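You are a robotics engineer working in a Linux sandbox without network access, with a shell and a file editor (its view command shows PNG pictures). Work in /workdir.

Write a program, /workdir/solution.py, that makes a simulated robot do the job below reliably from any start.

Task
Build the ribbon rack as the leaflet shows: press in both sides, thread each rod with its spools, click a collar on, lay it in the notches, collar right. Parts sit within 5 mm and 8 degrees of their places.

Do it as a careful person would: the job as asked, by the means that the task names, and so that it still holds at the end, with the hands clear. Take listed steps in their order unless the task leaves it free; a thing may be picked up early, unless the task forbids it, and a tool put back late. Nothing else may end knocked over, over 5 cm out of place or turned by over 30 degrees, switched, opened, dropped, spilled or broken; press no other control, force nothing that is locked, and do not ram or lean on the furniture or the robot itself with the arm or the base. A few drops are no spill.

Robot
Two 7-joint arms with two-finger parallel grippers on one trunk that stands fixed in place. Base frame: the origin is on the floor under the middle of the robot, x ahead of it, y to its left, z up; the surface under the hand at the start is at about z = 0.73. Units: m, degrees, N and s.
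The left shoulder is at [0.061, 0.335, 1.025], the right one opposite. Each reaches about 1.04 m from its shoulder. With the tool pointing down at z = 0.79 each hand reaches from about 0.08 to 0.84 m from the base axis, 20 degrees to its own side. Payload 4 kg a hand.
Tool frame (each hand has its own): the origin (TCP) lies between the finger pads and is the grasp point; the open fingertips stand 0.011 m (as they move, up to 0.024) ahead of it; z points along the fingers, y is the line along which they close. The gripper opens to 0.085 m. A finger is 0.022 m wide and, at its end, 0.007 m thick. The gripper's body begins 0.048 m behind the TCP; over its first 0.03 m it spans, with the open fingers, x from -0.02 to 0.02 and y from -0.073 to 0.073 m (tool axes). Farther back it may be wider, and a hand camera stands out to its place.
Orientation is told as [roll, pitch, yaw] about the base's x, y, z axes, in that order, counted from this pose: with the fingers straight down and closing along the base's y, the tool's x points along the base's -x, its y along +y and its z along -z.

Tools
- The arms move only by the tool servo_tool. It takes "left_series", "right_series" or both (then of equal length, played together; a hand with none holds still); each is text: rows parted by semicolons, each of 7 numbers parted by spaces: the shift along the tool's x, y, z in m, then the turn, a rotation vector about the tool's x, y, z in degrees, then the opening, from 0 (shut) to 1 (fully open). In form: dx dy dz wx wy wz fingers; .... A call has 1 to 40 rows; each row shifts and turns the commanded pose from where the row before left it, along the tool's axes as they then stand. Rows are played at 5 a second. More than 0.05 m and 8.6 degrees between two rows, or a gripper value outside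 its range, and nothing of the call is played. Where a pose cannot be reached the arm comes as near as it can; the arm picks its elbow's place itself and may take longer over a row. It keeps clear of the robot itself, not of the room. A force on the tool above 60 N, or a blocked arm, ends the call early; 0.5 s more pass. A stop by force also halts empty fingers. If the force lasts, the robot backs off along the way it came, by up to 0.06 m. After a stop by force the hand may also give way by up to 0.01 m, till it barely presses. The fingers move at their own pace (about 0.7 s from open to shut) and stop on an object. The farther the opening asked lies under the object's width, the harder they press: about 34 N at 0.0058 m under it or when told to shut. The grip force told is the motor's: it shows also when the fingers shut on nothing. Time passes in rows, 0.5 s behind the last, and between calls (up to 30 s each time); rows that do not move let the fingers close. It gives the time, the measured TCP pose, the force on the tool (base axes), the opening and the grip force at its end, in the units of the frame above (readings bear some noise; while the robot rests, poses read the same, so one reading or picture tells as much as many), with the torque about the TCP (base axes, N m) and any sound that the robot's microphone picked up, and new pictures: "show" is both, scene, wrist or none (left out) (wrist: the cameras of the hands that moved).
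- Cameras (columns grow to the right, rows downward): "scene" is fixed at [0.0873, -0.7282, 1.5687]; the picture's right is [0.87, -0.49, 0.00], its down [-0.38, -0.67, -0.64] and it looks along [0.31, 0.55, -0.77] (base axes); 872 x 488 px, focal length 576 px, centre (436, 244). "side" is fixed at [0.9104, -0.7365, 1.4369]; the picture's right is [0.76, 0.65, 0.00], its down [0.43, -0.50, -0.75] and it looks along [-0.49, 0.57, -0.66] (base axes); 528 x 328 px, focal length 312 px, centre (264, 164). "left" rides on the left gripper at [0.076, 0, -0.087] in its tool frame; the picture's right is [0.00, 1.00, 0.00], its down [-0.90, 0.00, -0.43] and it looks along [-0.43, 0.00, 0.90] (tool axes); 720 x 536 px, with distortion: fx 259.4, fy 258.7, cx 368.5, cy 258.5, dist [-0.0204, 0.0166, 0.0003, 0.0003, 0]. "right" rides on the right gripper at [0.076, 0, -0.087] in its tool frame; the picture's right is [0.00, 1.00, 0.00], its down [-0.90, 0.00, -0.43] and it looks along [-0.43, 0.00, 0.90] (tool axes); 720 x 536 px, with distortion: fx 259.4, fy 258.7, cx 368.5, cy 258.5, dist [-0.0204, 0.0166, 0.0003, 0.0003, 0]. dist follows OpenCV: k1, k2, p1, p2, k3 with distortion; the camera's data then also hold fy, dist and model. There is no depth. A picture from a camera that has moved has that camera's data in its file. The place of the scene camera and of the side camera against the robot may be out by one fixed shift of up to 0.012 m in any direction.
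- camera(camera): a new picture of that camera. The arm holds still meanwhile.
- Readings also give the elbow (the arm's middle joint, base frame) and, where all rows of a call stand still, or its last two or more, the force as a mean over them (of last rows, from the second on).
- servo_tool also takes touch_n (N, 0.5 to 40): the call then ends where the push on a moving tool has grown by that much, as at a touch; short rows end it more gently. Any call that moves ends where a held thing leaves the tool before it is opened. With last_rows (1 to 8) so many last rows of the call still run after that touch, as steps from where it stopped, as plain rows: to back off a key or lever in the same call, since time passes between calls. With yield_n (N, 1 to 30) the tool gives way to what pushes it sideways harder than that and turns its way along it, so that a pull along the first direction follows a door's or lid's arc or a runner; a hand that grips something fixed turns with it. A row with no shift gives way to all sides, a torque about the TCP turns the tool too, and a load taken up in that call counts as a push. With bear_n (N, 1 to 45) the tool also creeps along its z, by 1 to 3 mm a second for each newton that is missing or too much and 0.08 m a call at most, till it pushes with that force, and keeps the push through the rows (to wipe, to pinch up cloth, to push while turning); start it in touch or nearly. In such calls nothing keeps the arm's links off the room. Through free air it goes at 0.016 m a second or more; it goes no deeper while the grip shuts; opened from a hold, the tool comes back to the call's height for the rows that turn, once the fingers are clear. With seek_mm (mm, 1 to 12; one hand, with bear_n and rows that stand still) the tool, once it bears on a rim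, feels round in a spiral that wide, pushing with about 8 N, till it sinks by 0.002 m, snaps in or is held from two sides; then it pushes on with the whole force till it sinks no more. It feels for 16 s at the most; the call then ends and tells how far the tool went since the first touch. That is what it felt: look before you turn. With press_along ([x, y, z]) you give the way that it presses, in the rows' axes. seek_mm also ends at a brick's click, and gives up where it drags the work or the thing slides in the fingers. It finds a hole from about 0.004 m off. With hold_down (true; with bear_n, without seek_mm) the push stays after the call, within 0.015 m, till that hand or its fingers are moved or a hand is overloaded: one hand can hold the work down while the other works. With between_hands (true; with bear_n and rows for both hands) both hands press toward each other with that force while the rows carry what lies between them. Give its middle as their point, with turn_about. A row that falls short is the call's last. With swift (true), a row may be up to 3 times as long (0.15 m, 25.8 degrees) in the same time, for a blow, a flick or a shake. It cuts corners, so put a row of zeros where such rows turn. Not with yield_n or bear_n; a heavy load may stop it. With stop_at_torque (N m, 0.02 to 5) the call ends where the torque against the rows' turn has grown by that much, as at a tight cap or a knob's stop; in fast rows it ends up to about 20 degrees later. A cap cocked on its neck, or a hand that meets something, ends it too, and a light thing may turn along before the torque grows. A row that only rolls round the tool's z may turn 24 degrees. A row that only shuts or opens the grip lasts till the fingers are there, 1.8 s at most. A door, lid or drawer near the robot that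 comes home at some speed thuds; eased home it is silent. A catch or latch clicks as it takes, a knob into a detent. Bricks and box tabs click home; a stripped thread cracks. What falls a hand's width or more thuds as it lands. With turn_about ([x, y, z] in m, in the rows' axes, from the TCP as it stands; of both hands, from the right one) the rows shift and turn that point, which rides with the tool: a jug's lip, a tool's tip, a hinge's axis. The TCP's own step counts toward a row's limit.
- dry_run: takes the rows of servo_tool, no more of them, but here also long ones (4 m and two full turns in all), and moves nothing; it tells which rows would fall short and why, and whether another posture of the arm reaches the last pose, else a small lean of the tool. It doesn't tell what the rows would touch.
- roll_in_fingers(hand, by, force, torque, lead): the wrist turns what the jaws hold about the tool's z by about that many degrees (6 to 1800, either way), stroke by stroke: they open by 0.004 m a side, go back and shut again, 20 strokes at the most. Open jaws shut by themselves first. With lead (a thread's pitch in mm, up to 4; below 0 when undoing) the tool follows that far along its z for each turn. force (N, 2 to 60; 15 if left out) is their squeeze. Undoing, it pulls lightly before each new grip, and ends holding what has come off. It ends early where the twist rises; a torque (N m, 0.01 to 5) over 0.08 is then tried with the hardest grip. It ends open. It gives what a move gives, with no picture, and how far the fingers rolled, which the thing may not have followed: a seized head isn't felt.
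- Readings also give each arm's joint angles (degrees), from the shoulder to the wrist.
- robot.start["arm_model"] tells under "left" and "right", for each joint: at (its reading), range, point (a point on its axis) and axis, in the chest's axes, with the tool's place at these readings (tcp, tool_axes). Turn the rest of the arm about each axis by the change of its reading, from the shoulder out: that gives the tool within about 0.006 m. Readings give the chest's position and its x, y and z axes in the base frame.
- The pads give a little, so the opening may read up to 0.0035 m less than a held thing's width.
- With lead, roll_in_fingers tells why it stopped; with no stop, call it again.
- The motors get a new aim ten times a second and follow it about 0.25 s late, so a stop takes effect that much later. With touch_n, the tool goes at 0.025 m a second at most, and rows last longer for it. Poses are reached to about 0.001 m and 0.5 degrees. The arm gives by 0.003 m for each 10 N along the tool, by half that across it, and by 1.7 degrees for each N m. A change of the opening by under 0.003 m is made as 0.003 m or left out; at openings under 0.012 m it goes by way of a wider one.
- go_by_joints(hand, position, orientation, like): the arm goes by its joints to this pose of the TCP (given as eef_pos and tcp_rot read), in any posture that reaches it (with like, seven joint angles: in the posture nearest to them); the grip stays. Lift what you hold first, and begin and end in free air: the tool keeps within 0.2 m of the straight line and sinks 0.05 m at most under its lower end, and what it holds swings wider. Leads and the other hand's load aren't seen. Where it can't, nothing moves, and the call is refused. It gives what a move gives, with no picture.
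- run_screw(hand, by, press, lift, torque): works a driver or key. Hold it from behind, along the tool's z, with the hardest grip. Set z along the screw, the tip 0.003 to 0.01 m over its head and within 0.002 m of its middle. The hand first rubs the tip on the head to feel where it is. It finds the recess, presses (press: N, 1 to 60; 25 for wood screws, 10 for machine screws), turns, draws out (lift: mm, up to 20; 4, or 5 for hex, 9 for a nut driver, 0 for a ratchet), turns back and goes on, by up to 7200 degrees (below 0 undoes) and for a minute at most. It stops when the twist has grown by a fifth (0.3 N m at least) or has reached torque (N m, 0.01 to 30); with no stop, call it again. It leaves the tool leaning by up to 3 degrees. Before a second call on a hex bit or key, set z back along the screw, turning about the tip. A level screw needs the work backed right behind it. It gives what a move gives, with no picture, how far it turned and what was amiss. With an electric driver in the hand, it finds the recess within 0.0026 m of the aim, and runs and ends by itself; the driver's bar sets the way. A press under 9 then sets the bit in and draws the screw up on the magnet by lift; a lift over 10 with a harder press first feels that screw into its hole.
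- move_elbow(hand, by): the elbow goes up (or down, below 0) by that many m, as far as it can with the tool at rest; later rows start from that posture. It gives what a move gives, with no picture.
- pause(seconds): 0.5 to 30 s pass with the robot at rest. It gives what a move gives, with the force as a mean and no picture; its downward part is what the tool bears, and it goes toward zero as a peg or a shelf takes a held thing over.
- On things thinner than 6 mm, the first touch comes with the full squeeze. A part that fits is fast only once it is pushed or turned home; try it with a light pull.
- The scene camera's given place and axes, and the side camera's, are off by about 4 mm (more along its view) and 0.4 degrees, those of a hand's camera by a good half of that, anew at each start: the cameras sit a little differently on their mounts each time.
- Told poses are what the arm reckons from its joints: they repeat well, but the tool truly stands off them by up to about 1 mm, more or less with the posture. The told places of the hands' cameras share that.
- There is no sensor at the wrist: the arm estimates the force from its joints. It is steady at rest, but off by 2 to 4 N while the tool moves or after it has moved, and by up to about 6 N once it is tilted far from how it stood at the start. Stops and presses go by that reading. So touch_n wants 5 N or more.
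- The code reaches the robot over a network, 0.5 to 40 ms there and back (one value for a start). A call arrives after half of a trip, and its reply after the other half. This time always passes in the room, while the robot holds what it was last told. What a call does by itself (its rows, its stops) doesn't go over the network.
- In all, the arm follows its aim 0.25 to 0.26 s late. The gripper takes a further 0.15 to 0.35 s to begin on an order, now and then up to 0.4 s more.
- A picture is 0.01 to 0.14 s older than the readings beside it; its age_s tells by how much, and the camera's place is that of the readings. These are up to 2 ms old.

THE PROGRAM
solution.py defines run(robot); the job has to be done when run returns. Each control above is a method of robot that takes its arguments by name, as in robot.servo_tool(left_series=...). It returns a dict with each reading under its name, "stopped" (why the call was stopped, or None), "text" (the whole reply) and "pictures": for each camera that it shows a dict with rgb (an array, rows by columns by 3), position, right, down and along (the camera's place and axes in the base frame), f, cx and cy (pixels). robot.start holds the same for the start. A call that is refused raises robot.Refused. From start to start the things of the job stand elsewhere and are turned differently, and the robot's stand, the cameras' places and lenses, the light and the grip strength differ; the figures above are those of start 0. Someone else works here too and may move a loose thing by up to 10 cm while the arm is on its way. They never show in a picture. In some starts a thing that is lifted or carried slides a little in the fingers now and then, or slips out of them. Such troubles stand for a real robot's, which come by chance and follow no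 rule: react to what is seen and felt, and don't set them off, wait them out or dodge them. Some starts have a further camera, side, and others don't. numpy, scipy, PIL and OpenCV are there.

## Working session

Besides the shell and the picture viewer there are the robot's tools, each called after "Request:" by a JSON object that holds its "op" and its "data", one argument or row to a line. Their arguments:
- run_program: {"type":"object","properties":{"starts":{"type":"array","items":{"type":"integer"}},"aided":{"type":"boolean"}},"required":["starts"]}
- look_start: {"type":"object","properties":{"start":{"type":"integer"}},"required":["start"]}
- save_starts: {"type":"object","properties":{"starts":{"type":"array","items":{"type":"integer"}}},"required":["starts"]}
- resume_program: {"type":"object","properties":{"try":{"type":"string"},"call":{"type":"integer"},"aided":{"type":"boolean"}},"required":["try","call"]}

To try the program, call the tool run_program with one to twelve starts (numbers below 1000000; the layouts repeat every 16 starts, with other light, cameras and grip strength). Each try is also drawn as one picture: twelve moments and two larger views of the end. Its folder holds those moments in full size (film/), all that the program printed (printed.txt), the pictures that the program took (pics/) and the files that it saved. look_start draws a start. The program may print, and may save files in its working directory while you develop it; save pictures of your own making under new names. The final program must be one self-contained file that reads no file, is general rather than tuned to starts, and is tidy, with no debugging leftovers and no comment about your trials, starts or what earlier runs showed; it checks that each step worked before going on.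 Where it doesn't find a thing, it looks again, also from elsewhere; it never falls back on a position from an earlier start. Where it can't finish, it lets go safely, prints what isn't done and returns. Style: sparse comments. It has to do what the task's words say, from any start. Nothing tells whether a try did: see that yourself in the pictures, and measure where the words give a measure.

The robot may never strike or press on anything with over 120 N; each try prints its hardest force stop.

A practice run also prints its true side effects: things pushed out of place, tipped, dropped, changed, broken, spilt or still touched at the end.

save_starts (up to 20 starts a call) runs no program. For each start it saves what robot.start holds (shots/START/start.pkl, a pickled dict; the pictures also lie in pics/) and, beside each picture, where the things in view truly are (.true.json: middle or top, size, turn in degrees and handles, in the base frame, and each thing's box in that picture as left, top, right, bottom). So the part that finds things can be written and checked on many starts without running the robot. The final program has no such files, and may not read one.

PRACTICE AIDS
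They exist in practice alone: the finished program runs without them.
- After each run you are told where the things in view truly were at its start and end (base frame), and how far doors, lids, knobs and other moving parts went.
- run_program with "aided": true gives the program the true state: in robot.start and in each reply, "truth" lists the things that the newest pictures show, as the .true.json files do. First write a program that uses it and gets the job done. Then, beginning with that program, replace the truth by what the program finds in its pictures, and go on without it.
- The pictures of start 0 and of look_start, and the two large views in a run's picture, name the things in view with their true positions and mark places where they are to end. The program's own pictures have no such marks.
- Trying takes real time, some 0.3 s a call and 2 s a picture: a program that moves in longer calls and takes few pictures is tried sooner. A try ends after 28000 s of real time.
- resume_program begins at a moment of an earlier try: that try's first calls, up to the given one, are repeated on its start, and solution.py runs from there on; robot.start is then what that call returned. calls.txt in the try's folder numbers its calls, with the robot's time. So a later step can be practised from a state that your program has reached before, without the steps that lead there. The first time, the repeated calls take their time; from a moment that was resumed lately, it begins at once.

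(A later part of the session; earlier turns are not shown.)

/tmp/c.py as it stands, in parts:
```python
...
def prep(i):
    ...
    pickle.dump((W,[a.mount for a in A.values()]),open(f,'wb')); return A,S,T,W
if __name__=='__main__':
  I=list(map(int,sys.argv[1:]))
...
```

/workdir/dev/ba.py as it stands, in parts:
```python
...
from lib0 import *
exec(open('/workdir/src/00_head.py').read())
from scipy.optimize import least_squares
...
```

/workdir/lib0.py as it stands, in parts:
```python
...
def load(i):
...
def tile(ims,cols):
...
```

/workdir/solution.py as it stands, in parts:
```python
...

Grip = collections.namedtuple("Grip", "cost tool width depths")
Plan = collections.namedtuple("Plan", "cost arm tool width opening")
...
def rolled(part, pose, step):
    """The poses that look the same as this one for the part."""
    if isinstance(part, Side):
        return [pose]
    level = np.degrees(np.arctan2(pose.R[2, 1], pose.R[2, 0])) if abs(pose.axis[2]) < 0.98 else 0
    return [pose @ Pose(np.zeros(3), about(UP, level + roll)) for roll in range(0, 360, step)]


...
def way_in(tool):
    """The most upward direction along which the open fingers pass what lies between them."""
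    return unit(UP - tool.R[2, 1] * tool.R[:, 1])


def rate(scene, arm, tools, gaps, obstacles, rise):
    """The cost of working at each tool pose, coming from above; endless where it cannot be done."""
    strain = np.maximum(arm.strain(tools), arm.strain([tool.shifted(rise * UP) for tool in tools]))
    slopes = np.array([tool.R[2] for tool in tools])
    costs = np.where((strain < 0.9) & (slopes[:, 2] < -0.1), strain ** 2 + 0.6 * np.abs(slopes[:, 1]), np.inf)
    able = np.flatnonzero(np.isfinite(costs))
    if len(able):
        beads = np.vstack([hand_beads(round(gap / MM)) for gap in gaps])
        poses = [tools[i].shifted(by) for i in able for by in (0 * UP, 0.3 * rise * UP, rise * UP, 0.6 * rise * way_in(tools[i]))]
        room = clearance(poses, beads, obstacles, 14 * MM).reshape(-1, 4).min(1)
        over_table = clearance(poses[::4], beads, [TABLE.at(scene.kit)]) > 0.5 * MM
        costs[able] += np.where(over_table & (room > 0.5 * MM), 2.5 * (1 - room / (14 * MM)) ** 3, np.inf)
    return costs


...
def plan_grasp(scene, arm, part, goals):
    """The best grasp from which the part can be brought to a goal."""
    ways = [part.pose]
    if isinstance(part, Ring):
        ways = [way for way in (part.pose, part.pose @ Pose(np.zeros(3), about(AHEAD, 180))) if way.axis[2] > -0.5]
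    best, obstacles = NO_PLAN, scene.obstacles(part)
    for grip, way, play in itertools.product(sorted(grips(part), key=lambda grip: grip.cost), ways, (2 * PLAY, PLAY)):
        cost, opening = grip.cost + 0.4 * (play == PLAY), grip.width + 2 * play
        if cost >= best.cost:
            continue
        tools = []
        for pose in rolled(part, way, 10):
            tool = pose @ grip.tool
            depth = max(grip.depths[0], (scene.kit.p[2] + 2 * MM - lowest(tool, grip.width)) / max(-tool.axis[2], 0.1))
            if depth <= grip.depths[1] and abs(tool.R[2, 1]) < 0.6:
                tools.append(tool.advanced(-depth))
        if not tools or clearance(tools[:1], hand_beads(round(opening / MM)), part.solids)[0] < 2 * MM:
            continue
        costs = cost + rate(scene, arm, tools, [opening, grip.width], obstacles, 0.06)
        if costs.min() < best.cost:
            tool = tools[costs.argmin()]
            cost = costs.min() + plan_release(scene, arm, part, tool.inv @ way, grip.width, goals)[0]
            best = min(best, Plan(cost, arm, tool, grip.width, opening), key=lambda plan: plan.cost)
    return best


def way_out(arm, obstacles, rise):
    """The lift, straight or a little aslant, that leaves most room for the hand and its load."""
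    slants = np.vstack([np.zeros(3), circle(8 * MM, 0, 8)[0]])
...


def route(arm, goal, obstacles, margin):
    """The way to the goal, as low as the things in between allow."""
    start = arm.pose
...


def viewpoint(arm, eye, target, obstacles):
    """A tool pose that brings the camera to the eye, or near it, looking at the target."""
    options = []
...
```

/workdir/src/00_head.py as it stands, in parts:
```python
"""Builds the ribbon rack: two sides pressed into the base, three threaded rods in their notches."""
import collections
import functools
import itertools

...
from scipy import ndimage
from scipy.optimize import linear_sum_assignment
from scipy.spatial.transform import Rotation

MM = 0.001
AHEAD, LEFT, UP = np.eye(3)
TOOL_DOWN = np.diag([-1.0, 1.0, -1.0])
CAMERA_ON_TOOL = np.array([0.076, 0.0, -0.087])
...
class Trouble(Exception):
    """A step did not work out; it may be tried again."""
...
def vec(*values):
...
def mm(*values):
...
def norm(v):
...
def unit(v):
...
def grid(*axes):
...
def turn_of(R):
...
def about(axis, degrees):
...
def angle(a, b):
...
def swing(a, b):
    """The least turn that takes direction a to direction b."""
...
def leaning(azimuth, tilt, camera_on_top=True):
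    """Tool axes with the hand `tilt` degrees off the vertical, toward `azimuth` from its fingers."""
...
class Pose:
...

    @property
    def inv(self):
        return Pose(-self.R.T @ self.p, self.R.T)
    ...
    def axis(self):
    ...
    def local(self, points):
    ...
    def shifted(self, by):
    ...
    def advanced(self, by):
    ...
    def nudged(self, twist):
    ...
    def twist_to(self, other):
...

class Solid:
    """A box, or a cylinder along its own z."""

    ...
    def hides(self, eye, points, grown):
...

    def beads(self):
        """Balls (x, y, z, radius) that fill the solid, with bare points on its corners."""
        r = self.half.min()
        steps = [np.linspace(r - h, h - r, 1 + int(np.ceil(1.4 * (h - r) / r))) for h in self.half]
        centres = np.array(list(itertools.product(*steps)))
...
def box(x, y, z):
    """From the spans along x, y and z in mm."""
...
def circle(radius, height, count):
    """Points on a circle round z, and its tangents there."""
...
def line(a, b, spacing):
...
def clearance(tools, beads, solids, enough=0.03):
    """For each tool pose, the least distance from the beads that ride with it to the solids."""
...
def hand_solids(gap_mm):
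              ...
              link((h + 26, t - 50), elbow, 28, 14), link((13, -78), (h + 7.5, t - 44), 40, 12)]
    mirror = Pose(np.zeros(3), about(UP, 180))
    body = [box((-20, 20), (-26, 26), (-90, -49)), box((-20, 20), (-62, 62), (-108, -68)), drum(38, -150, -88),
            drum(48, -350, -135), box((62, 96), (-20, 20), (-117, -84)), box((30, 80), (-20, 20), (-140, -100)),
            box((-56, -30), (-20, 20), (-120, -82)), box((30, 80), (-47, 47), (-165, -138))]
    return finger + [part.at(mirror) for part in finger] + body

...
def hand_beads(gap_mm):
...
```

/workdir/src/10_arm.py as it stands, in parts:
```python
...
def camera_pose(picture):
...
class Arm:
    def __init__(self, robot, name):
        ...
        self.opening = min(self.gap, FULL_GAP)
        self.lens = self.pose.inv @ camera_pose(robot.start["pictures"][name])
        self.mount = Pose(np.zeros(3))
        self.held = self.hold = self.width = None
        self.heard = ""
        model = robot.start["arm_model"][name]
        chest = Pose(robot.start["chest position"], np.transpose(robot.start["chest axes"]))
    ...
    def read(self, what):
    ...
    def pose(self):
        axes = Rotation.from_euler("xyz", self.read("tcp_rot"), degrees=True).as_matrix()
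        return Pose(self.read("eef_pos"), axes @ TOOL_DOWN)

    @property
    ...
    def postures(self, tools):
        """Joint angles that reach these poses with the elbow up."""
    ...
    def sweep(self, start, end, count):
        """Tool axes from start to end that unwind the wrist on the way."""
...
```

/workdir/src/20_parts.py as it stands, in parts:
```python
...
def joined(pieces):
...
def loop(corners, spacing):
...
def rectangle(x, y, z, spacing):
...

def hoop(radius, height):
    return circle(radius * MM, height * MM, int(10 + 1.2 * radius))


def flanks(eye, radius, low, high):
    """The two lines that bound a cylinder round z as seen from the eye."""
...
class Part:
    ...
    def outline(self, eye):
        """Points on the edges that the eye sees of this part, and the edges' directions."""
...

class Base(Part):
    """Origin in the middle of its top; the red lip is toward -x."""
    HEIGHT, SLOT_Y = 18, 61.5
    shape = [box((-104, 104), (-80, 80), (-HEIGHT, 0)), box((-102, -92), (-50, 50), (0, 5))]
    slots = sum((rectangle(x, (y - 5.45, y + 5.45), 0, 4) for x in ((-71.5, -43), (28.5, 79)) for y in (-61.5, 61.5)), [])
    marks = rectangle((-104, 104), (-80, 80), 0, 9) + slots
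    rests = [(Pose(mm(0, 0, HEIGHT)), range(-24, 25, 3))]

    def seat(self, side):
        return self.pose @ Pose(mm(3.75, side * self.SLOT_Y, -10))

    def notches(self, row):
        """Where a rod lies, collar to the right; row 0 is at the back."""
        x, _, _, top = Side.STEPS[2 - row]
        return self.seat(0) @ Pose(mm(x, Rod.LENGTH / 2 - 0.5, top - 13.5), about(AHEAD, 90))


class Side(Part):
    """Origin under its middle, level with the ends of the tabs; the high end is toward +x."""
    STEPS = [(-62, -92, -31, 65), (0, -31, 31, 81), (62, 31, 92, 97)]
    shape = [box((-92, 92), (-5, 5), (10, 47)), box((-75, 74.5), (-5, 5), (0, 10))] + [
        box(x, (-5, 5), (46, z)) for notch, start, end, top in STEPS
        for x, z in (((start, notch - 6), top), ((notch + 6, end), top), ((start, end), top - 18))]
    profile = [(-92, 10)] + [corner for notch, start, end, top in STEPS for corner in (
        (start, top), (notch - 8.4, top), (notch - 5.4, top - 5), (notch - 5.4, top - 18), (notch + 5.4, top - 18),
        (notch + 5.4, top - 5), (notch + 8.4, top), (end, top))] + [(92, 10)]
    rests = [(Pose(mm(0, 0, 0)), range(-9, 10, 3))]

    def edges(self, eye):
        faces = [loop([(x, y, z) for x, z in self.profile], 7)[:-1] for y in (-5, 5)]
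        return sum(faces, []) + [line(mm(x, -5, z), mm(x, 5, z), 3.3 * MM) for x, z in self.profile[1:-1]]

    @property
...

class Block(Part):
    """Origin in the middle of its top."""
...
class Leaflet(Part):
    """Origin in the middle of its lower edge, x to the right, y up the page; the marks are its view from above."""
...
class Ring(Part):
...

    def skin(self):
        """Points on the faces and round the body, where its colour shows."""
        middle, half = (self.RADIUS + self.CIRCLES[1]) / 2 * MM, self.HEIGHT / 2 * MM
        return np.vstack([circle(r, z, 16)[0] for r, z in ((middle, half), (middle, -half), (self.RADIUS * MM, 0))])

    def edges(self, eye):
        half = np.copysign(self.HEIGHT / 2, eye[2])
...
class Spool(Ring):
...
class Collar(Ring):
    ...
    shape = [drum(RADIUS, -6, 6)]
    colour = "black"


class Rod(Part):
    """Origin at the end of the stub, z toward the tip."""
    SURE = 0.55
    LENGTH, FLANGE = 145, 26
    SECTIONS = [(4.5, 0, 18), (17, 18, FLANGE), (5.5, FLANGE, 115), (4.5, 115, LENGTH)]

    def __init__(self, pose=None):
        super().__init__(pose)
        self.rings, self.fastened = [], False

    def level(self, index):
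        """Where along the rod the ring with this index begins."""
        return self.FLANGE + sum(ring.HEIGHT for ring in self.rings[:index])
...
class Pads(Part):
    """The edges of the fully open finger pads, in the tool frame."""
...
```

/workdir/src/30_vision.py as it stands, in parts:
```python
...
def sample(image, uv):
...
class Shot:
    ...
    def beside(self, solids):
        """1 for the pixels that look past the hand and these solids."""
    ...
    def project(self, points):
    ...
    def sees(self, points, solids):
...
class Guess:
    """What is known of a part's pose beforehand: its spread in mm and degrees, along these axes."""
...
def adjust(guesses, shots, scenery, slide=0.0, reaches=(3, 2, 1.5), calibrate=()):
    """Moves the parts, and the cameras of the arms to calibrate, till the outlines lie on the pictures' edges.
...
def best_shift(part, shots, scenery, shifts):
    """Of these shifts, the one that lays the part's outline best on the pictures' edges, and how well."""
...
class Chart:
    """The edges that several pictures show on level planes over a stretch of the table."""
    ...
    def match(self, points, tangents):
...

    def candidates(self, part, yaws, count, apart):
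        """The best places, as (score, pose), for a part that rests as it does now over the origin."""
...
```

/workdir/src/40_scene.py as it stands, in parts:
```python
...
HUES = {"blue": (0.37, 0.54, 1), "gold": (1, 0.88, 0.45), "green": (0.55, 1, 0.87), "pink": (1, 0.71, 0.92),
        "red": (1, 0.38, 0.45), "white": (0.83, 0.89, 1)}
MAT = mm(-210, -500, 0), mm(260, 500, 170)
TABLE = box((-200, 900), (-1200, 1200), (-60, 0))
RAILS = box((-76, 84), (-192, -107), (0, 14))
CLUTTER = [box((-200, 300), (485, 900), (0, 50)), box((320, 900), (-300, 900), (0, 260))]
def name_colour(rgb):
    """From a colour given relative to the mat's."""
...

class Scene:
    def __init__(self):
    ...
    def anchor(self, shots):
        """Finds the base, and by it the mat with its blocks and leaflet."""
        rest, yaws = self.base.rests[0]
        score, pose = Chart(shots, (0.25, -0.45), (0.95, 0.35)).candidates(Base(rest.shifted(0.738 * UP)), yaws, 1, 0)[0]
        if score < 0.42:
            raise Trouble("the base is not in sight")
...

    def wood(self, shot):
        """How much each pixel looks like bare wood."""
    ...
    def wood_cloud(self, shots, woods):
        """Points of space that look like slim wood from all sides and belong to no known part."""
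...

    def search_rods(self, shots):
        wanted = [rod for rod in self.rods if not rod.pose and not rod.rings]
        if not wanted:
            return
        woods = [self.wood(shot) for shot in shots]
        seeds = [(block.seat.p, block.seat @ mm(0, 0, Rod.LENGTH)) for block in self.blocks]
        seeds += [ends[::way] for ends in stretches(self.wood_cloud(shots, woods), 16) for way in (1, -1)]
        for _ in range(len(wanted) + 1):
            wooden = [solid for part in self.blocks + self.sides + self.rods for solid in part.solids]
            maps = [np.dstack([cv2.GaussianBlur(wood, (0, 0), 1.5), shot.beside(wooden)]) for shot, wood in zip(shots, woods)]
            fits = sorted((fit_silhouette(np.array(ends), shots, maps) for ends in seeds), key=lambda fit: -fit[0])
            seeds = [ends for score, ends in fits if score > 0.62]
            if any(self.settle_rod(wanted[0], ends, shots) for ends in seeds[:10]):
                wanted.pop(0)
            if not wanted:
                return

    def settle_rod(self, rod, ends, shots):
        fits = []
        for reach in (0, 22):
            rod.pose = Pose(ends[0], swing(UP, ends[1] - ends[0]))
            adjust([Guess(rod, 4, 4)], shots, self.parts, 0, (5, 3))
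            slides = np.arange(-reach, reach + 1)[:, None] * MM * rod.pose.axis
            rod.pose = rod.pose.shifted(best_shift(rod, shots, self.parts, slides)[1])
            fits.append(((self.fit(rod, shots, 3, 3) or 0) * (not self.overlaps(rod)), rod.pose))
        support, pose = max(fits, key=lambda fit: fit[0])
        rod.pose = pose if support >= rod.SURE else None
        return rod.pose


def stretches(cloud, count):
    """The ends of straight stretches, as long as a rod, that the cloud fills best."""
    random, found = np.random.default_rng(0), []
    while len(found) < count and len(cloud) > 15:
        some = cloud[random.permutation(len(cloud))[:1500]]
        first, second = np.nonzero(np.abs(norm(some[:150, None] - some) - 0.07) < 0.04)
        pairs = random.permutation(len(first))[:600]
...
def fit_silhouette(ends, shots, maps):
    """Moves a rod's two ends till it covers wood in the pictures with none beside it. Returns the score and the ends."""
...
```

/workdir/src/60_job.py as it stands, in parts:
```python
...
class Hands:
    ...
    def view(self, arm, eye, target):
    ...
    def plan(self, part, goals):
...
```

View /workdir/v/x.png

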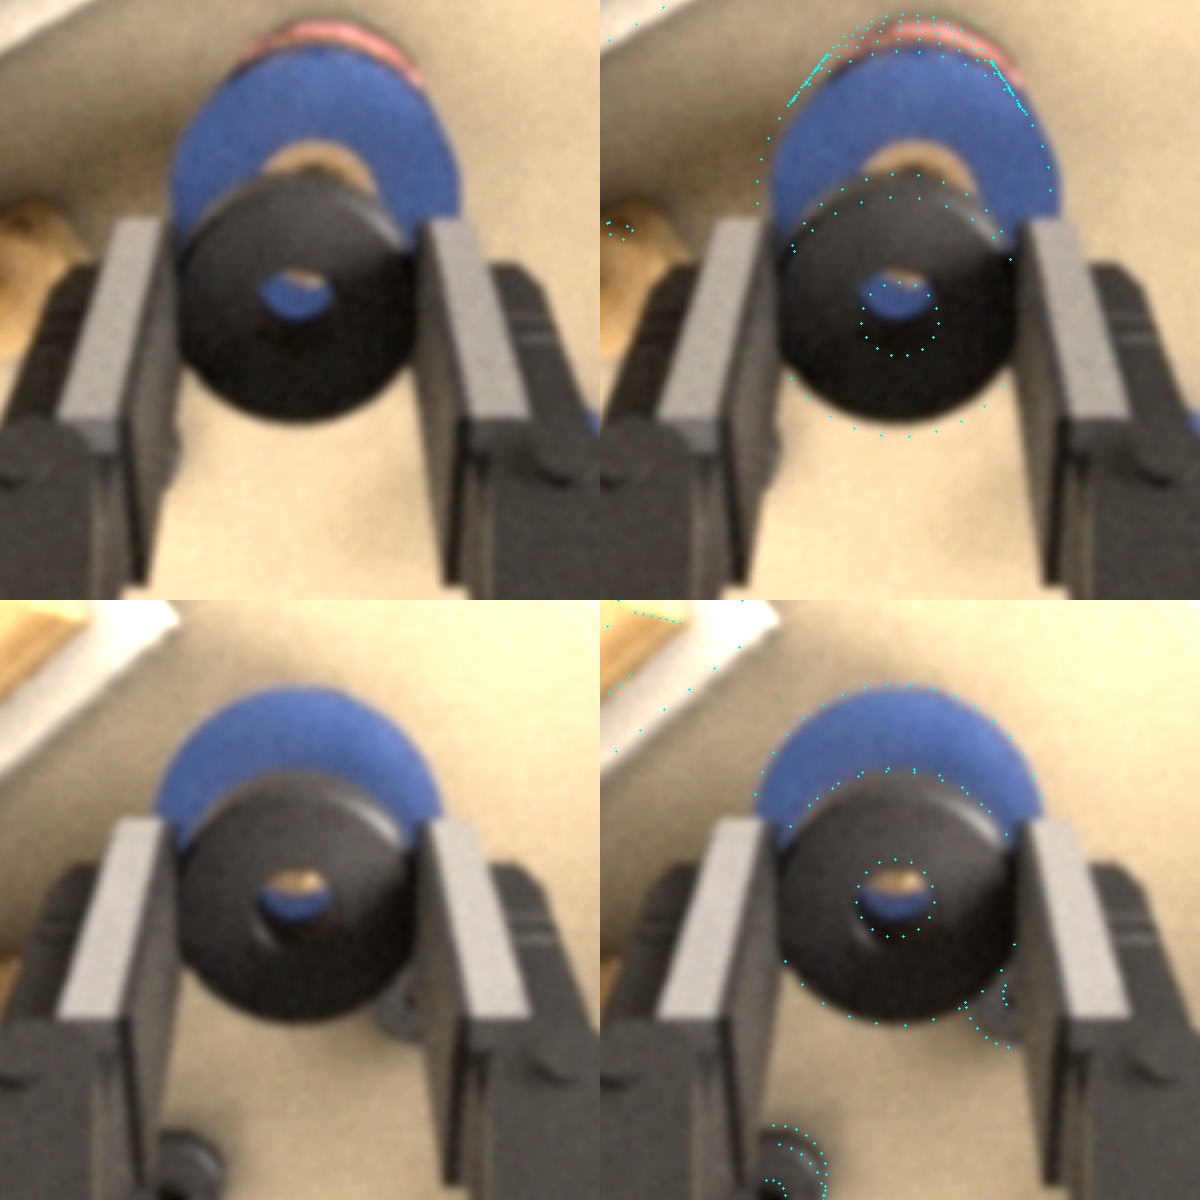

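```bash
cd /workdir && cp -r src /tmp/src_v1 && python3 - <<'EOF'
import re
def sub(path, a, b, count=1):
    s = open(path).read(); assert a in s, (path, a); open(path, 'w').write(s.replace(a, b, count))

# ---- arm
f = 'src/10_arm.py'
sub(f, '''        self.lens = self.pose.inv @ camera_pose(robot.start["pictures"][name])
        self.mount = Pose(np.zeros(3))
        self.held = self.hold = self.width = None
        self.heard = ""
''', '''        self.bias = np.zeros(6)
        self.lens = Pose(CAMERA_ON_TOOL, self.pose.R.T @ camera_pose(robot.start["pictures"][name]).R)
        self.mount = HERE
        self.held = self.hold = self.width = self.origin = None
        self.heard, self.shunned = "", []
''')
sub(f, '''        return Pose(self.read("eef_pos"), axes @ TOOL_DOWN)
''', '''        return Pose(self.read("eef_pos"), axes @ TOOL_DOWN).nudged(self.bias)
''')
sub(f, '''    def beads(self):
        beads = [hand_beads(round(gap / MM)) for gap in {self.gap, self.gap if self.held else self.opening}]
        return np.vstack(beads + [solid.at(self.hold).beads() for solid in (self.held.shape if self.held else [])])
''', '''    def beads(self, *gaps):
        """The hand as it is, and at these other gaps, with its load."""
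        beads = [hand_beads(gap) for gap in {round(gap / MM) for gap in (self.gap, *gaps)}]
        return np.vstack(beads + [solid.at(self.hold).beads() for solid in (self.held.shape if self.held else [])])
''')
f = 'src/00_head.py'
sub(f, '''class Solid:
''', '''HERE = Pose(np.zeros(3))


def spun(axis, degrees):
    return Pose(np.zeros(3), about(axis, degrees))


class Solid:
''')
sub(f, 'mirror = Pose(np.zeros(3), about(UP, 180))\n    body', 'body')
sub(f, 'part.at(mirror)', 'part.at(spun(UP, 180))')

# ---- parts
f = 'src/20_parts.py'
s = open(f).read()
base = s[s.index('class Base(Part):'):s.index('class Side(Part):')]
s = s.replace(base, '')
s = s.replace('''    rests = [(Pose(mm(0, 0, 0)), range(-9, 10, 3))]

    def edges(self, eye):
        faces = [loop([(x, y, z) for x, z in self.profile], 7)[:-1] for y in (-5, 5)]
        return sum(faces, []) + [line(mm(x, -5, z), mm(x, 5, z), 3.3 * MM) for x, z in self.profile[1:-1]]
''', '''    marks = prism(profile, 5)
    rests = [(HERE, range(-9, 10, 3))]
''')
s = s.replace('''def hoop(radius, height):
    return circle(radius * MM, height * MM, int(10 + 1.2 * radius))
''', '''def prism(profile, half):
    """The edges of a board with this profile in x and z, without those it stands on."""
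    faces = [edge for y in (-half, half) for edge in loop([(x, y, z) for x, z in profile], 7)[:-1]]
    return faces + [line(mm(x, -half, z), mm(x, half, z), 3.3 * MM) for x, z in profile[1:-1]]


def hoop(radius, height, density=1):
    return circle(radius * MM, height * MM, int(density * (10 + 1.2 * radius)))
''')
s = s.replace('''class Block(Part):''', '''class Base(Part):
    """Origin in the middle of its top; the red lip is toward -x. Sides pressed into it count as part of it."""
    HEIGHT = 18
    SEATS = {"left": Pose(mm(3.75, 61.5, -10)), "right": Pose(mm(3.75, -61.5, -10))}
    BOARD = [box((-104, 104), (-80, 80), (-HEIGHT, 0)), box((-102, -92), (-50, 50), (0, 5))]
    marks = rectangle((-104, 104), (-80, 80), 0, 9) + [
        edge for x in ((-71.5, -43), (28.5, 79)) for y in (-61.5, 61.5) for edge in rectangle(x, (y - 5.45, y + 5.45), 0, 4)]
    rests = [(Pose(mm(0, 0, HEIGHT)), range(-24, 25, 3))]

    def __init__(self, pose=None):
        super().__init__(pose)
        self.filled = []

    @property
    def shape(self):
        return self.BOARD + [solid.at(self.SEATS[place]) for place in self.filled for solid in Side.shape]

    def edges(self, eye):
        return self.marks + [(self.SEATS[place] @ points, tangents) for place in self.filled for points, tangents in Side.marks]

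    def seat(self, place):
        return self.pose @ self.SEATS[place]

    def notches(self, row):
        """Where a rod lies, collar to the right; row 0 is at the back."""
        x, _, _, top = Side.STEPS[2 - row]
        return self.pose @ Pose(self.SEATS["left"].p * [1, 0, 1] + mm(x, Rod.LENGTH / 2 - 0.5, top - 13.5), about(AHEAD, 90))


class Block(Part):''')
s = s.replace('''    def skin(self):
        """Points on the faces and round the body, where its colour shows."""
        middle, half = (self.RADIUS + self.CIRCLES[1]) / 2 * MM, self.HEIGHT / 2 * MM
        return np.vstack([circle(r, z, 16)[0] for r, z in ((middle, half), (middle, -half), (self.RADIUS * MM, 0))])

''', '''    def girth(self):
        """Points round the body, and the normals there."""
        spokes = circle(1, 0, 24)[0]
        return spokes * self.RADIUS * MM, spokes

    def skin(self):
        """Points where its colour shows, and the normals there."""
        points = circle((self.RADIUS + self.CIRCLES[1]) / 2 * MM, 0, 16)[0]
        return joined([(points + self.HEIGHT / 2 * MM * face, np.tile(face, (16, 1))) for face in (UP, -UP)] + [self.girth()])

''')
s = s.replace('''    colour = "black"
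''', '''    colour = "black"

    def own_outline(self, eye):
        """Black on black does not show: only its silhouette, and the bore where the eye sees through it."""
        near, pieces = np.copysign(self.HEIGHT / 2, eye[2]), flanks(eye, self.RADIUS, -6, 6)
        for height in (near, -near):
            points, tangents = hoop(self.RADIUS, height, 2)
            keep = (np.sum(unit(eye - points) * unit(points * [1, 1, 0]), 1) > 0) == (height != near)
            pieces.append((points[keep], tangents[keep]))
            points, tangents = hoop(self.BORE, height, 1.5)
            beyond = points - (eye - points) * 2 * height * MM / (eye[2] - height * MM + 1e-9)
            keep = norm(beyond[:, :2]) < (self.BORE + 0.05) * MM
            pieces.append((points[keep], tangents[keep]))
        return joined(pieces)
''')
s = s.replace('''    SURE = 0.55
    LENGTH, FLANGE = 145, 26''', '''    SURE = 0.52
    LENGTH, FLANGE = 145, 26''')
s = s.replace('''        self.rings, self.fastened = [], False

''', '''        self.row, self.rings, self.fastened = None, [], False

''')
s = s.replace('''    @property
    def sections(self):''', '''    def ring_pose(self, index, ring):
        return self.pose @ Pose(mm(0, 0, self.level(index) + ring.HEIGHT / 2))

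    @property
    def rests(self):
        if self.fastened:
            return [(Pose(mm(-self.LENGTH / 2, 0, Spool.RADIUS), about(LEFT, 90)), range(0, 360, 6))]
        return [(Pose(mm(-self.LENGTH / 2, 0, 19), about(LEFT, 95.8)), range(0, 360, 30))]

    @property
    def sections(self):''')
open(f, 'w').write(s)

# ---- scene
f = 'src/40_scene.py'
s = open(f).read()
a, b = s.index('class Scene:'), s.index('    def wood(self, shot):')
s = s[:a] + '''def is_at(rod, pose):
    return bool(rod.pose) and norm(rod.centre - Rod(pose).centre) < 5 * MM and angle(rod.pose.axis, pose.axis) < 5


class Scene:
    def __init__(self):
        self.kit = self.leaflet = None
        self.base, self.blocks = Base(), []
        self.sides, self.rods = [Side() for _ in range(2)], [Rod() for _ in range(3)]
        self.rings = [Collar() for _ in range(3)]
        self.rows = []

    @property
    def movable(self):
        return [self.base] + self.sides + self.rods + self.rings

    @property
    def parts(self):
        return self.blocks + [part for part in self.movable if part.pose]

    @property
    def missing(self):
        return [part for part in self.movable if not part.pose]

    def solids(self, *but):
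        return [solid for part in self.parts if part not in but for solid in part.solids]

    def obstacles(self, *but):
        return self.solids(*but) + self.leaflet.solids + [solid.at(self.kit) for solid in [RAILS] + CLUTTER]

    def block_of(self, rod):
        return next((block for block in self.blocks if is_at(rod, block.seat)), None)

    def is_laid(self, rod):
        return rod.fastened and bool(self.base.pose) and is_at(rod, self.base.notches(rod.row))

    def anchor(self, shots):
        """Finds the base, and by it the mat with its blocks and leaflet."""
        rest, yaws = self.base.rests[0]
        score, pose = Chart(shots, (0.25, -0.45), (0.95, 0.35)).candidates(Base(rest.shifted(0.738 * UP)), yaws, 1, 0)[0]
        if score < 0.42:
            raise Trouble("the base is not in sight")
        self.base.pose = pose
        adjust([Guess(self.base, 5, (0.2, 0.2, 2))], shots, [], 6 * MM)
        self.lay_out()

    def lay_out(self):
        ahead = unit(self.base.pose.R[:, 0] * [1, 1, 0])
        self.kit = Pose(self.base.pose.p - Base.HEIGHT * MM * UP, swing(AHEAD, ahead))
        self.blocks = [Block(self.kit @ Pose(mm(x, 135, Block.HEIGHT))) for x in (-106, -6, 94)]
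        self.leaflet = Leaflet(self.kit @ Pose(mm(155, 0, 0), about(LEFT, -60) @ about(UP, -90)))

    def guess(self, part, rise=0.5):
        """How far a part at rest may be from where it is thought to be."""
        if isinstance(part, Rod) and not self.block_of(part):
            return Guess(part, (3, 3, 2 * rise), 4 * rise)
        return Guess(part, (3, 3, rise), (0.05, 0.05, 2))

    def calibrate(self, shots, arms):
        """Fits the cameras' mounts and all that is found to one another."""
        guesses = [self.guess(part, 2) for part in self.parts]
        guesses += [Guess(Pads(shot.tool), 0.2, 0.2, shots=[shot]) for shot in shots if shot.gap >= 85]
        adjust(guesses, shots, self.parts, 0, (3, 3, 2, 1.5), arms)

    def balanced(self, shot):
        """The picture's colours relative to the mat's."""
        if shot.balanced is None:
            patches = grid(np.arange(-180, 150, 10), np.r_[-420:-200:10, 100:420:10], [0]).reshape(-1, 3)
            colours, seen = shot.colours(self.kit @ (patches * MM))
            shot.balanced = shot.image / (np.median(colours[seen], axis=0) if seen.sum() > 20 else np.float32(150))
        return shot.balanced

    def colour_at(self, pose, patch, shots):
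        """The colour of a patch, given as points and normals in that frame."""
        points, normals, colours = pose @ patch[0], patch[1] @ pose.R.T, []
        for shot in shots:
            seen = shot.sees(points, self.solids()) & (angle(shot.pose.p - points, normals) < 68)
            colours += list(sample(self.balanced(shot), shot.project(points))[seen])
        return name_colour(np.median(colours, axis=0)) if len(colours) > 3 else None

    def read_leaflet(self, shot):
        """The rows' colours, back row first and each from flange to collar."""
        page = self.leaflet.pose
        slides = grid(np.arange(-12, 13), np.arange(-12, 13), [0]).reshape(-1, 3) * MM @ page.R.T
        score, slide = best_shift(self.leaflet, [shot], [], slides)
        cell = grid([-1.5, 0, 1.5], [-5, 0, 5], [0]).reshape(-1, 3) * MM
        rows = [[self.colour_at(page.shifted(slide), (cell + mm(x, y, 0), UP), [shot]) for x in Leaflet.CELLS]
                for y in Leaflet.ROWS]
        if score < 0.3 or any(colour not in HUES for row in rows for colour in row):
            raise Trouble("the leaflet cannot be read")
        self.rows = [row + [Collar.colour] for row in rows]
        self.rings += [Spool(colour) for row in rows for colour in row]

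    def fit(self, part, shots, slide=0.0):
        """Refines the part's pose if the pictures bear it out. Returns how well they do, or None if it is out of view."""
        before, guess = part.pose, self.guess(part, 0.5 if len(shots) == 1 else 2)
        support, count = (a[0] for a in adjust([guess], shots, self.parts, slide))
        if support < part.SURE or count < 25:
            part.pose = before
        return support if count >= 25 else None

    def shows_colours(self, part, shots):
        if isinstance(part, Ring):
            return self.colour_at(part.pose, part.skin(), shots) == part.colour
        rings = enumerate(part.rings[:4]) if isinstance(part, Rod) else []
        wrong = [self.colour_at(part.ring_pose(i, ring), ring.girth(), shots) not in (ring.colour, None) for i, ring in rings]
        return sum(wrong) < 2

    def overlaps(self, part):
        balls = np.vstack([solid.beads() for solid in part.solids])
        solids = self.solids(part, *self.blocks) + self.leaflet.solids + [TABLE.at(self.kit)]
        return clearance([HERE], balls[balls[:, 3] > 0], solids)[0] < -5 * MM

    def review(self, shots):
        """Forgets the places of the parts that the pictures show to be gone."""
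        for part in self.movable:
            support = self.fit(part, shots, 4 * MM) if part.pose else None
            if isinstance(part, Rod) and part.pose and part.rings and not part.fastened:
                self.recount(part, shots)
                support = self.fit(part, shots)
            if support is not None and support < part.SURE:
                part.pose = None

    def recount(self, rod, shots):
        """Takes from the top of a rod's list the rings that are not on it."""
        while rod.rings:
            ring = rod.rings[-1]
            there = self.fit(rod, shots) or 0
            rod.rings.pop()
            if there + 0.04 > (self.fit(rod, shots) or 0) and there >= rod.SURE:
                return rod.rings.append(ring)
            self.rings.append(ring)

    def search(self, shots):
        """Looks for the missing parts all over the mat."""
        corners = self.kit @ grid(*np.transpose(MAT)).reshape(-1, 3)
        chart = Chart(shots, corners.min(0), corners.max(0))
        self.search_rests(chart, (Base, Side, Spool), 0)
        self.search_rods(shots)
        self.search_loaded_rods(chart)
        self.search_rests(chart, (Collar,), 0)
        self.search_rests(chart, (Spool, Collar), 1)

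    def search_rests(self, chart, kinds, attitude):
        for kind in kinds:
            wanted = [part for part in self.missing if type(part) is kind]
            if not wanted:
                continue
            places = chart.candidates(wanted[0], self.kit.p[2], attitude, 22 if issubclass(kind, Ring) else 4)
            for (score, pose), part in itertools.product(places, wanted):
                if score > 0.25 and not part.pose:
                    part.pose = pose
                    if not self.shows_colours(part, chart.shots) or self.overlaps(part):
                        part.pose = None
                    elif (self.fit(part, chart.shots, 3 * MM) or 0) < part.SURE:
                        part.pose = None

    def search_loaded_rods(self, chart):
        for rod in self.rods:
            if rod.pose or not rod.fastened:
                continue
            poses = [block.seat for block in self.blocks] + [self.base.notches(row) for row in range(3) if self.base.pose]
            for _, pose in chart.candidates(rod, self.kit.p[2], 0, 6):
                poses += [pose, pose @ Pose(mm(0, 0, Rod.LENGTH - 5), about(AHEAD, 180))]
            self.settle_rod(rod, poses, chart.shots)

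''' + s[b:]
a, b = s.index('    def search_rods(self, shots):'), s.index('def stretches')
s = s[:a] + '''    def search_rods(self, shots):
        wanted = [rod for rod in self.rods if not rod.pose and not rod.rings]
        if not wanted:
            return
        woods = [self.wood(shot) for shot in shots]
        seeds = [(block.seat.p, block.seat @ mm(0, 0, Rod.LENGTH)) for block in self.blocks]
        seeds += [ends[::way] for ends in stretches(self.wood_cloud(shots, woods), 16) for way in (1, -1)]
        for _ in range(len(wanted) + 1):
            wooden = [solid for part in self.blocks + self.sides + self.rods for solid in part.solids]
            wooden += self.base.solids[len(Base.BOARD):]
            maps = [np.dstack([cv2.GaussianBlur(wood, (0, 0), 1.5), shot.beside(wooden)]) for shot, wood in zip(shots, woods)]
            fits = sorted((fit_silhouette(np.array(ends), shots, maps) for ends in seeds), key=lambda fit: -fit[0])
            seeds = [ends for score, ends in fits if score > 0.62]
            if any(self.settle_rod(wanted[0], [Pose(foot, swing(UP, tip - foot))], shots) for foot, tip in seeds[:10]):
                wanted.pop(0)
            if not wanted:
                return

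    def settle_rod(self, rod, poses, shots):
        """Gives the rod the best pose near one of these, if the pictures bear one out."""
        fits = [(rod.SURE, None)]
        for pose, reach in itertools.product(poses, (0, 22)):
            rod.pose = pose
            adjust([Guess(rod, 4, 4)], shots, self.parts, 0, (5, 3))
            slides = np.arange(-reach, reach + 1)[:, None] * MM * rod.pose.axis
            rod.pose = rod.pose.shifted(best_shift(rod, shots, self.parts, slides)[1])
            support = self.fit(rod, shots) or 0
            if support >= rod.SURE and not self.overlaps(rod) and self.shows_colours(rod, shots):
                fits.append((support, rod.pose))
        rod.pose = max(fits, key=lambda fit: fit[0])[1]
        if self.block_of(rod):
            rod.pose = self.block_of(rod).seat
        return rod.pose


''' + s[b:]
s = s.replace('''        rest, yaws = self.base.rests[0]
        score, pose = Chart(shots, (0.25, -0.45), (0.95, 0.35)).candidates(Base(rest.shifted(0.738 * UP)), yaws, 1, 0)[0]
''', '''        score, pose = Chart(shots, (0.25, -0.45), (0.95, 0.35)).candidates(self.base, 0.738, 0, 1)[0]
''')
open(f, 'w').write(s)

f = 'src/30_vision.py'
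s = open(f).read()
a = s.index('    def candidates(')
s = s[:a] + '''    def candidates(self, part, floor, attitude, count):
        """The best places, as (score, pose), for the part resting on the floor in one of its attitudes."""
        rest, yaws = part.rests[attitude]
        part = copy.copy(part)
        part.pose = rest.shifted(floor * UP)
        points, tangents = part.outline(10 * UP)
        top = np.abs(tangents[:, 2]) < 0.4
        for solid in part.solids:
            top &= ~solid.hides(10 * UP, points + MM * UP, 0.3 * MM)
        spins = [about(UP, yaw) for yaw in yaws]
        scores = np.array([self.match(points[top] @ spin.T, tangents[top] @ spin.T) for spin in spins])
        best, found = scores.max(0), []
        for _ in range(count):
            cell = np.unravel_index(best.argmax(), best.shape)
            found.append((best[cell], Pose(self.points[cell], spins[scores[:, cell[0], cell[1]].argmax()]) @ part.pose))
            best[norm(self.points - self.points[cell]) < 22 * MM] = -1
        return found
'''
open(f, 'w').write(s)
sub('src/00_head.py', 'import collections\n', 'import collections\nimport copy\n')
sub('src/00_head.py', 'from scipy.optimize import linear_sum_assignment\n', '')
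EOF
cat > src/50_plan.py <<'EOF'


# ---------------------------------------------------------------- choosing grasps and ways

Grip = collections.namedtuple("Grip", "cost tool width depths")
Plan = collections.namedtuple("Plan", "cost arm part tool width opening goal")
NO_PLAN = Plan(np.inf, None, None, None, 0, 0, None)
PLAY = 4 * MM


def cheapest(plans):
    return min([NO_PLAN, *plans], key=lambda plan: plan.cost)


def grips(part):
    """Ways to hold the part: the tool in its frame, and how far its axis may lie ahead of the TCP."""
    def grip(cost, height, tilt, camera_on_top, width, *depths):
        return Grip(cost, Pose(mm(0, 0, height), leaning(180, tilt, camera_on_top)), width * MM, mm(*depths))

    if isinstance(part, Side):
        return [Grip(tilt / 30, Pose(mm(22, 0, 70), leaning(180, tilt)), 10 * MM, mm(6)) for tilt in (0, 8, 16, 24)]
    if isinstance(part, Spool):
        return [grip(abs(tilt - 38) / 40, 7, tilt, True, 50, *range(4, 15)) for tilt in (38, 30, 46, 58, 70)]
    if isinstance(part, Collar):
        return [grip(abs(tilt - 15) / 40, 6, tilt, True, 30, *range(6, 19)) for tilt in (15, 5, 25, 35, 50, 65)]
    if part.fastened:
        return [grip(abs(tilt - 60) / 30 + on_top / 2, 70, tilt, on_top, 50, 12, 14, 16)
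                for tilt in (60, 70, 80) for on_top in (False, True)]
    shaft = itertools.product((42, 52, 64, 76, 88, 102, 116, 132), (40, 55, 70, 82, 100))
    return [grip(abs(height - 70) / 100 + abs(tilt - 55) / 100 + on_top * 0.3, height, tilt, on_top,
                 11 if 26 < height < 120 else 9, 8, 12, 15, 17, 19, 20, 21, 21.7)
            for height, tilt in [*shaft, (4, 96), (6, 110), (8, 125)] for on_top in (False, True)]


def rolled(part, pose):
    """The poses that look the same as this one for the part."""
    if isinstance(part, Side):
        return [pose]
    level = np.degrees(np.arctan2(pose.R[2, 1], pose.R[2, 0])) if abs(pose.axis[2]) < 0.98 else 0
    return [pose @ spun(UP, level + roll) for roll in range(0, 360, 10)]


def way_in(tool):
    """The most upward direction along which the open fingers pass what lies between them."""
    return unit(UP - tool.R[2, 1] * tool.R[:, 1])


def rate(scene, arm, tools, gaps, obstacles, rise):
    """The cost of working at each tool pose, coming from above; endless where it cannot be done."""
    strain = np.maximum(arm.strain(tools), arm.strain([tool.shifted(rise * UP) for tool in tools]))
    slopes = np.array([tool.R[2] for tool in tools])
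    costs = np.where((strain < 0.9) & (slopes[:, 2] < -0.1), strain ** 2 + 0.6 * np.abs(slopes[:, 1]), np.inf)
    able = np.flatnonzero(np.isfinite(costs))
    if len(able):
        beads = np.vstack([hand_beads(round(gap / MM)) for gap in gaps])
        poses = [tools[i].shifted(by) for i in able for by in (0 * UP, 0.3 * rise * UP, rise * UP, 0.6 * rise * way_in(tools[i]))]
        room = clearance(poses, beads, obstacles, 14 * MM).reshape(-1, 4).min(1)
        over_table = clearance(poses[::4], beads, [TABLE.at(scene.kit)]) > 0.5 * MM
        costs[able] += np.where(over_table & (room > 0.5 * MM), 2.5 * (1 - room / (14 * MM)) ** 3, np.inf)
    for failed in arm.shunned:
        costs += [0.7 * (norm(tool.twist_to(failed) * [1, 1, 1, 0.1, 0.1, 0.1]) < 0.05) for tool in tools]
    return costs


def plan_release(scene, arm, part, hold, width, goals):
    """The best (cost, tool pose, goal's index) to let go of the part at one of the goals, given as (cost, pose)."""
    best, obstacles = (np.inf, None, None), scene.obstacles(part)
    for index, (cost, goal) in enumerate(goals):
        if cost < best[0]:
            tools = [pose @ hold.inv for pose in rolled(part, goal)]
            costs = cost + rate(scene, arm, tools, [width + 2 * PLAY], obstacles, 0.05)
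            if arm.held:
                costs += [0.05 * norm(turn_of(tool.R @ arm.pose.R.T)) for tool in tools]
            if costs.min() < best[0]:
                best = costs.min(), tools[costs.argmin()], index
    return best


def deepest(tools, grip, floor):
    """The tool poses drawn back as far as the fingertips need to clear the floor."""
    beads = hand_beads(round(grip.width / MM))
    poses = [tool.advanced(-depth) for tool in tools for depth in grip.depths]
    fits = clearance(poses, beads[beads[:, 2] > 12 * MM], floor, 3 * MM).reshape(len(tools), -1) > 1.5 * MM
    return [tool.advanced(-grip.depths[fit.argmax()]) for tool, fit in zip(tools, fits) if fit.any()]


def plan_grasp(scene, arm, part, goals):
    """The best grasp from which the part can be brought to a goal."""
    ways = [part.pose]
    if isinstance(part, Ring):
        ways = [way for way in (part.pose, part.pose @ spun(AHEAD, 180)) if way.axis[2] > -0.5]
    best, obstacles = NO_PLAN, scene.obstacles(part)
    floor = [TABLE.at(scene.kit)] + scene.base.solids[:1] + [block.solids[0] for block in scene.blocks]
    for grip, way in itertools.product(sorted(grips(part), key=lambda grip: grip.cost), ways):
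        tools = [pose @ grip.tool for pose in rolled(part, way)] if grip.cost < best.cost else []
        tools = [tool for tool in tools if abs(tool.R[2, 1]) < 0.6 and tool.axis[2] < -0.1]
        tools = tools and deepest(tools, grip, floor)
        for cost, opening in ((grip.cost, grip.width + 4 * PLAY), (grip.cost + 0.4, grip.width + 2 * PLAY)):
            if not tools or clearance(tools[:1], hand_beads(round((grip.width + 2 * PLAY) / MM)), part.solids)[0] < 2 * MM:
                break
            costs = cost + rate(scene, arm, tools, [opening, grip.width], obstacles, 0.06)
            if costs.min() < best.cost:
                tool = tools[costs.argmin()]
                further, _, goal = plan_release(scene, arm, part, tool.inv @ way, grip.width, goals)
                best = cheapest([best, Plan(costs.min() + further, arm, part, tool, grip.width, opening, goal)])
    return best


def free_spots(scene, part, count):
    """Goals on the mat with much room round them."""
    rest, yaws = part.rests[0]
    places = grid(np.arange(-140, 130, 15), np.arange(-430, 390, 15), [0]).reshape(-1, 3) * MM
    poses = [scene.kit @ Pose(place, about(UP, yaw)) @ rest for place in places for yaw in yaws]
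    beads = np.vstack([solid.beads() for solid in part.shape])
    brink = [box((-400, -170), (-900, 900), (-100, -10)).at(scene.kit)]
    costs = 10 * (0.05 - clearance(poses, beads[beads[:, 3] > 0], scene.obstacles(part) + brink, 0.05))
    centres = np.repeat(places, len(yaws), axis=0)
    costs, spots = costs + 0.2 * norm(centres), []
    for _ in range(count):
        best = costs.argmin()
        spots.append((costs[best], poses[best]))
        costs += [(norm(centre - centres[best]) < 0.06) * (angle(pose.axis, poses[best].axis) < 80) for centre, pose in zip(centres, poses)]
    return spots


def way_out(arm, obstacles, rise):
    """The lift, straight or a little aslant, that leaves most room for the hand and its load."""
    slants = np.vstack([np.zeros(3), circle(8 * MM, 0, 8)[0]])
    poses = [arm.pose.shifted(slant * min(1, lift / 0.016) + lift * UP) for slant in slants for lift in mm(8, 16, 25, 35, 50)]
    room = clearance(poses, arm.beads(), obstacles, 3 * MM).reshape(len(slants), -1)
    socketed = clearance([arm.pose], arm.beads(), obstacles)[0] < -4 * MM
    slant = slants[0 if socketed else np.argmax(room.min(1) + room.mean(1) - 0.15 * norm(slants))]
    return [arm.pose.shifted(slant + lift * UP) for lift in (0.016, rise)]


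def route(arm, goal, beads, obstacles):
    """The way to the goal, as low as the things in between allow."""
    start, margin = arm.pose, 18 * MM
    turning = np.abs(arm.postures([goal])[0] - arm.joints)[4:].max()
    count = 3 + int(max(norm(goal.p - start.p) / 0.025, turning / 10))
    path = [Pose(p, R) for p, R in zip(np.linspace(start.p, goal.p, count), arm.sweep(start, goal, count))]
    lifts = np.arange(0, 0.32, 0.015)
    room = clearance([pose.shifted(lift * UP) for pose in path for lift in lifts], beads, obstacles, margin)
    blocked = room.reshape(count, -1) < margin
    heights = np.array([pose.p[2] for pose in path]) + (blocked * (lifts + 0.015)).max(1)
    heights = ndimage.maximum_filter1d(heights, 3) if blocked.any() else heights
    heights = np.minimum(np.maximum.accumulate(heights), np.maximum.accumulate(heights[::-1])[::-1])
    return [pose.shifted((height - pose.p[2]) * UP) for pose, height in zip(path, heights)] + [goal]


def viewpoint(arm, eye, target, obstacles):
    """A tool pose that brings the camera to the eye, or near it, looking at the target."""
    options = []
    for pull, aim, roll in itertools.product((0, 0.04, 0.08, 0.14), (-0.18, 0, -0.36), range(0, 360, 15)):
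        at = eye + pull * unit((arm.shoulder - eye) * [1, 1, 0])
        R = swing(-UP, target - at) @ about(UP, roll) @ TOOL_DOWN @ swing(vec(aim, 0, 1), UP)
        cost = 8 * pull + abs(aim + 0.18) + 0.1 * norm(turn_of(R @ arm.pose.R.T)) + 0.1 * norm(turn_of(R @ TOOL_DOWN))
        options.append((cost, Pose(at - R @ CAMERA_ON_TOOL, R)))
    costs, tools = zip(*options)
    strain = arm.strain(tools)
    tight = clearance(tools, hand_beads(85), obstacles) < 0.025
    return tools[np.argmin(costs + strain ** 2 + 10 * (strain > 0.85) + 100 * tight)]
EOF
rm -f /tmp/W*.pkl
cat > /tmp/g.py <<'EOF'
src=open('/tmp/c.py').read(); exec(src[:src.index("if __name__")])
def att(t):
    back=-t.axis; return "%d/%d%s"%(np.degrees(np.arctan2(back[1],back[0]))%360,angle(back,UP),'+' if t.R[2,0]>0 else '-')
def desc(p):
    if not p.arm: return 'NONE'
    return '%s %.1f %s h%s t%d g%d'%(p.arm.name[0],p.cost,att(p.tool),(p.part.pose.local(p.tool.p)*1e3).round(),angle(-p.tool.axis,p.part.pose.axis),p.goal)
for i in map(int,sys.argv[1:]):
    A,S,T,W=prep(i); t0=time.time()
    print('==',i,[str(m) for m in W.missing])
    for r in [r for r in W.rods if r.pose and not W.block_of(r)]:
        free=[b for b in W.blocks if b not in map(W.block_of,W.rods)]
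        t0=time.time(); p=cheapest(plan_grasp(W,a,r,[(0,b.seat) for b in free]) for a in A.values())
        out='  rod %s>%s  %s (%.0fs)'%((W.kit.local(r.pose.p)*1e3).round(),(W.kit.local(r.tip)*1e3).round(),desc(p),time.time()-t0)
        if p.cost>2.5:
            t0=time.time(); spots=free_spots(W,r,4); t1=time.time()
            q=cheapest(plan_grasp(W,a,r,spots) for a in A.values()); out+='\n      RELOC '+desc(q)+' (%.0fs+%.0fs)'%(t1-t0,time.time()-t1)
            if q.arm:
                keep=r.pose; r.pose=spots[q.goal][1]; out+=' %s %.2f then '%((W.kit.local(r.centre)*1e3).round(),spots[q.goal][0])+desc(cheapest(plan_grasp(W,a,r,[(0,b.seat) for b in free]) for a in A.values())); r.pose=keep
        print(out,flush=True)
EOF
export OMP_NUM_THREADS=1 OPENBLAS_NUM_THREADS=1
(python3 /tmp/g.py 0 1 2 3 5 6 7 > /tmp/o1 2>&1 &  python3 /tmp/g.py 8 9 10 11 12 13 14 15 > /tmp/o2 2>&1; wait); cat /tmp/o1 /tmp/o2
```

```text
== 0 []
  rod [ 74. 136.   2.]>[ -5. 136. 124.]  r 0.1 338/22- h[ 7. -1. 81.] t54 g1 (0s)
  rod [-70. 132.   1.]>[-70. 131. 146.]  r 0.1 281/55- h[ 1. -6. 81.] t54 g0 (0s)
== 1 []
  rod [-74. 130.  -0.]>[-75. 130. 145.]  l 0.1 230/55- h[-4. -5. 69.] t55 g0 (0s)
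  rod [114. 145.   3.]>[209. 144. 112.]  r 0.3 179/13- h[-6.  2. 57.] t54 g1 (1s)
== 2 []
  rod [-107.  157.   14.]>[-102.  299.   38.]  r 3.2 179/29+ h[-5. -6. 65.] t82 g0 (1s)
      RELOC NONE (1s+1s)
  rod [ 20. 138.  20.]>[151. 199.   5.]  l 2.7 25/14+ h[-18.  -4. 119.] t81 g1 (1s)
      RELOC l 2.9 137/10+ h[-21.  -1. 128.] t99 g0 (1s+1s) [ -80. -310.   12.] 0.21 then l 0.1 90/40+ h[-14.  -0.  74.] t54 g1
== 3 []
  rod [ 58. 130.  22.]>[-69. 198.   7.]  r 0.4 151/40+ h[ 14.  -7. 113.] t54 g1 (0s)
  rod [-140.  114.    0.]>[-140.  114.  145.]  l 0.1 224/55- h[-5. -4. 69.] t54 g0 (0s)
== 5 []
  rod [-77. 118.  19.]>[66. 99.  5.]  NONE (0s)
      RELOC r 1.7 258/9+ h[-11.  -4.   3.] t96 g0 (1s+1s) [ 100. -385.   12.] 0.08 then r 0.5 30/13+ h[-15.   0.  66.] t82 g0
== 6 []
  rod [101. 119.  24.]>[100. -26.  26.]  r 3.2 217/12+ h[  1.  21. 135.] t82 g0 (0s)
      RELOC r 3.3 217/12+ h[  1.  21. 135.] t82 g0 (1s+0s) [ -50. -400.   12.] 0.08 then r 0.1 90/40+ h[-14.   0.  74.] t54 g0
  rod [-95. 175.  20.]>[ 49. 185.   5.]  l 1.7 51/39- h[-15.   9.  48.] t69 g0 (1s)
== 7 []
  rod [-28.  99.  20.]>[-173.   96.    4.]  r 0.6 180/26+ h[ 18.   7. 123.] t70 g0 (0s)
== 8 []
  rod [-79. 126.  16.]>[58. 78. 23.]  r 3.0 340/5+ h[-19.  10. 119.] t81 g0 (1s)
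      RELOC r 2.2 112/13- h[-9.  7.  3.] t96 g0 (1s+1s) [ 115. -340.   12.] 0.07 then r 0.2 137/41+ h[-15.  -3.  75.] t54 g0
== 9 []
  rod [-134.  169.   22.]>[-94. 307.   4.]  l 2.6 109/33- h[-14.  -8.  58.] t70 g1 (1s)
      RELOC r 3.0 173/19+ h[-15.  -8.  61.] t100 g0 (1s+1s) [ -65. -340.   12.] 0.16 then r 0.5 0/25- h[-16.   0.  82.] t70 g0
  rod [ 79. 162.  22.]>[-61. 195.   7.]  r 0.9 167/41+ h[ 16.  -3. 127.] t55 g0 (1s)
== 10 []
  rod [ 57. 126.  20.]>[-83.  91.   6.]  NONE (0s)
      RELOC r 1.3 286/9- h[7. 3. 3.] t96 g0 (1s+0s) [ 115. -370.   12.] 0.08 then r 0.3 137/41+ h[-15.  -3.  75.] t54 g0
== 11 ['red spool']
  rod [ 61. 140.  -1.]>[ 61. 140. 144.]  l 0.1 70/54- h[ 2.  6. 69.] t54 g0 (0s)
== 12 []
  rod [ 29. 145.  19.]>[151.  68.   3.]  NONE (0s)
      RELOC r 2.4 238/9+ h[-12.   3.   3.] t96 g2 (1s+0s) [  40. -295.   12.] 0.25 then r 0.3 119/40+ h[-12.  -0.  61.] t55 g0
== 13 ['pink spool']
  rod [-64. 118.  -1.]>[-65. 118. 144.]  l 0.1 200/55- h[-6. -2. 69.] t54 g0 (0s)
== 14 []
  rod [-74. 125.  14.]>[15. 13. 39.]  r 1.4 308/10+ h[ -7.  12. 107.] t70 g0 (1s)
  rod [ 70. 103.  13.]>[-71. 115.  42.]  r 2.2 354/3- h[19. -1. 55.] t81 g0 (1s)
== 15 []
  rod [ 20. 102.  18.]>[162.  73.  27.]  r 1.6 272/20+ h[ -8.  -2. 117.] t82 g0 (1s)
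  rod [-85. 175.  20.]>[ 59. 187.   7.]  l 1.0 25/27- h[-14.   1.  47.] t69 g1 (1s)
```

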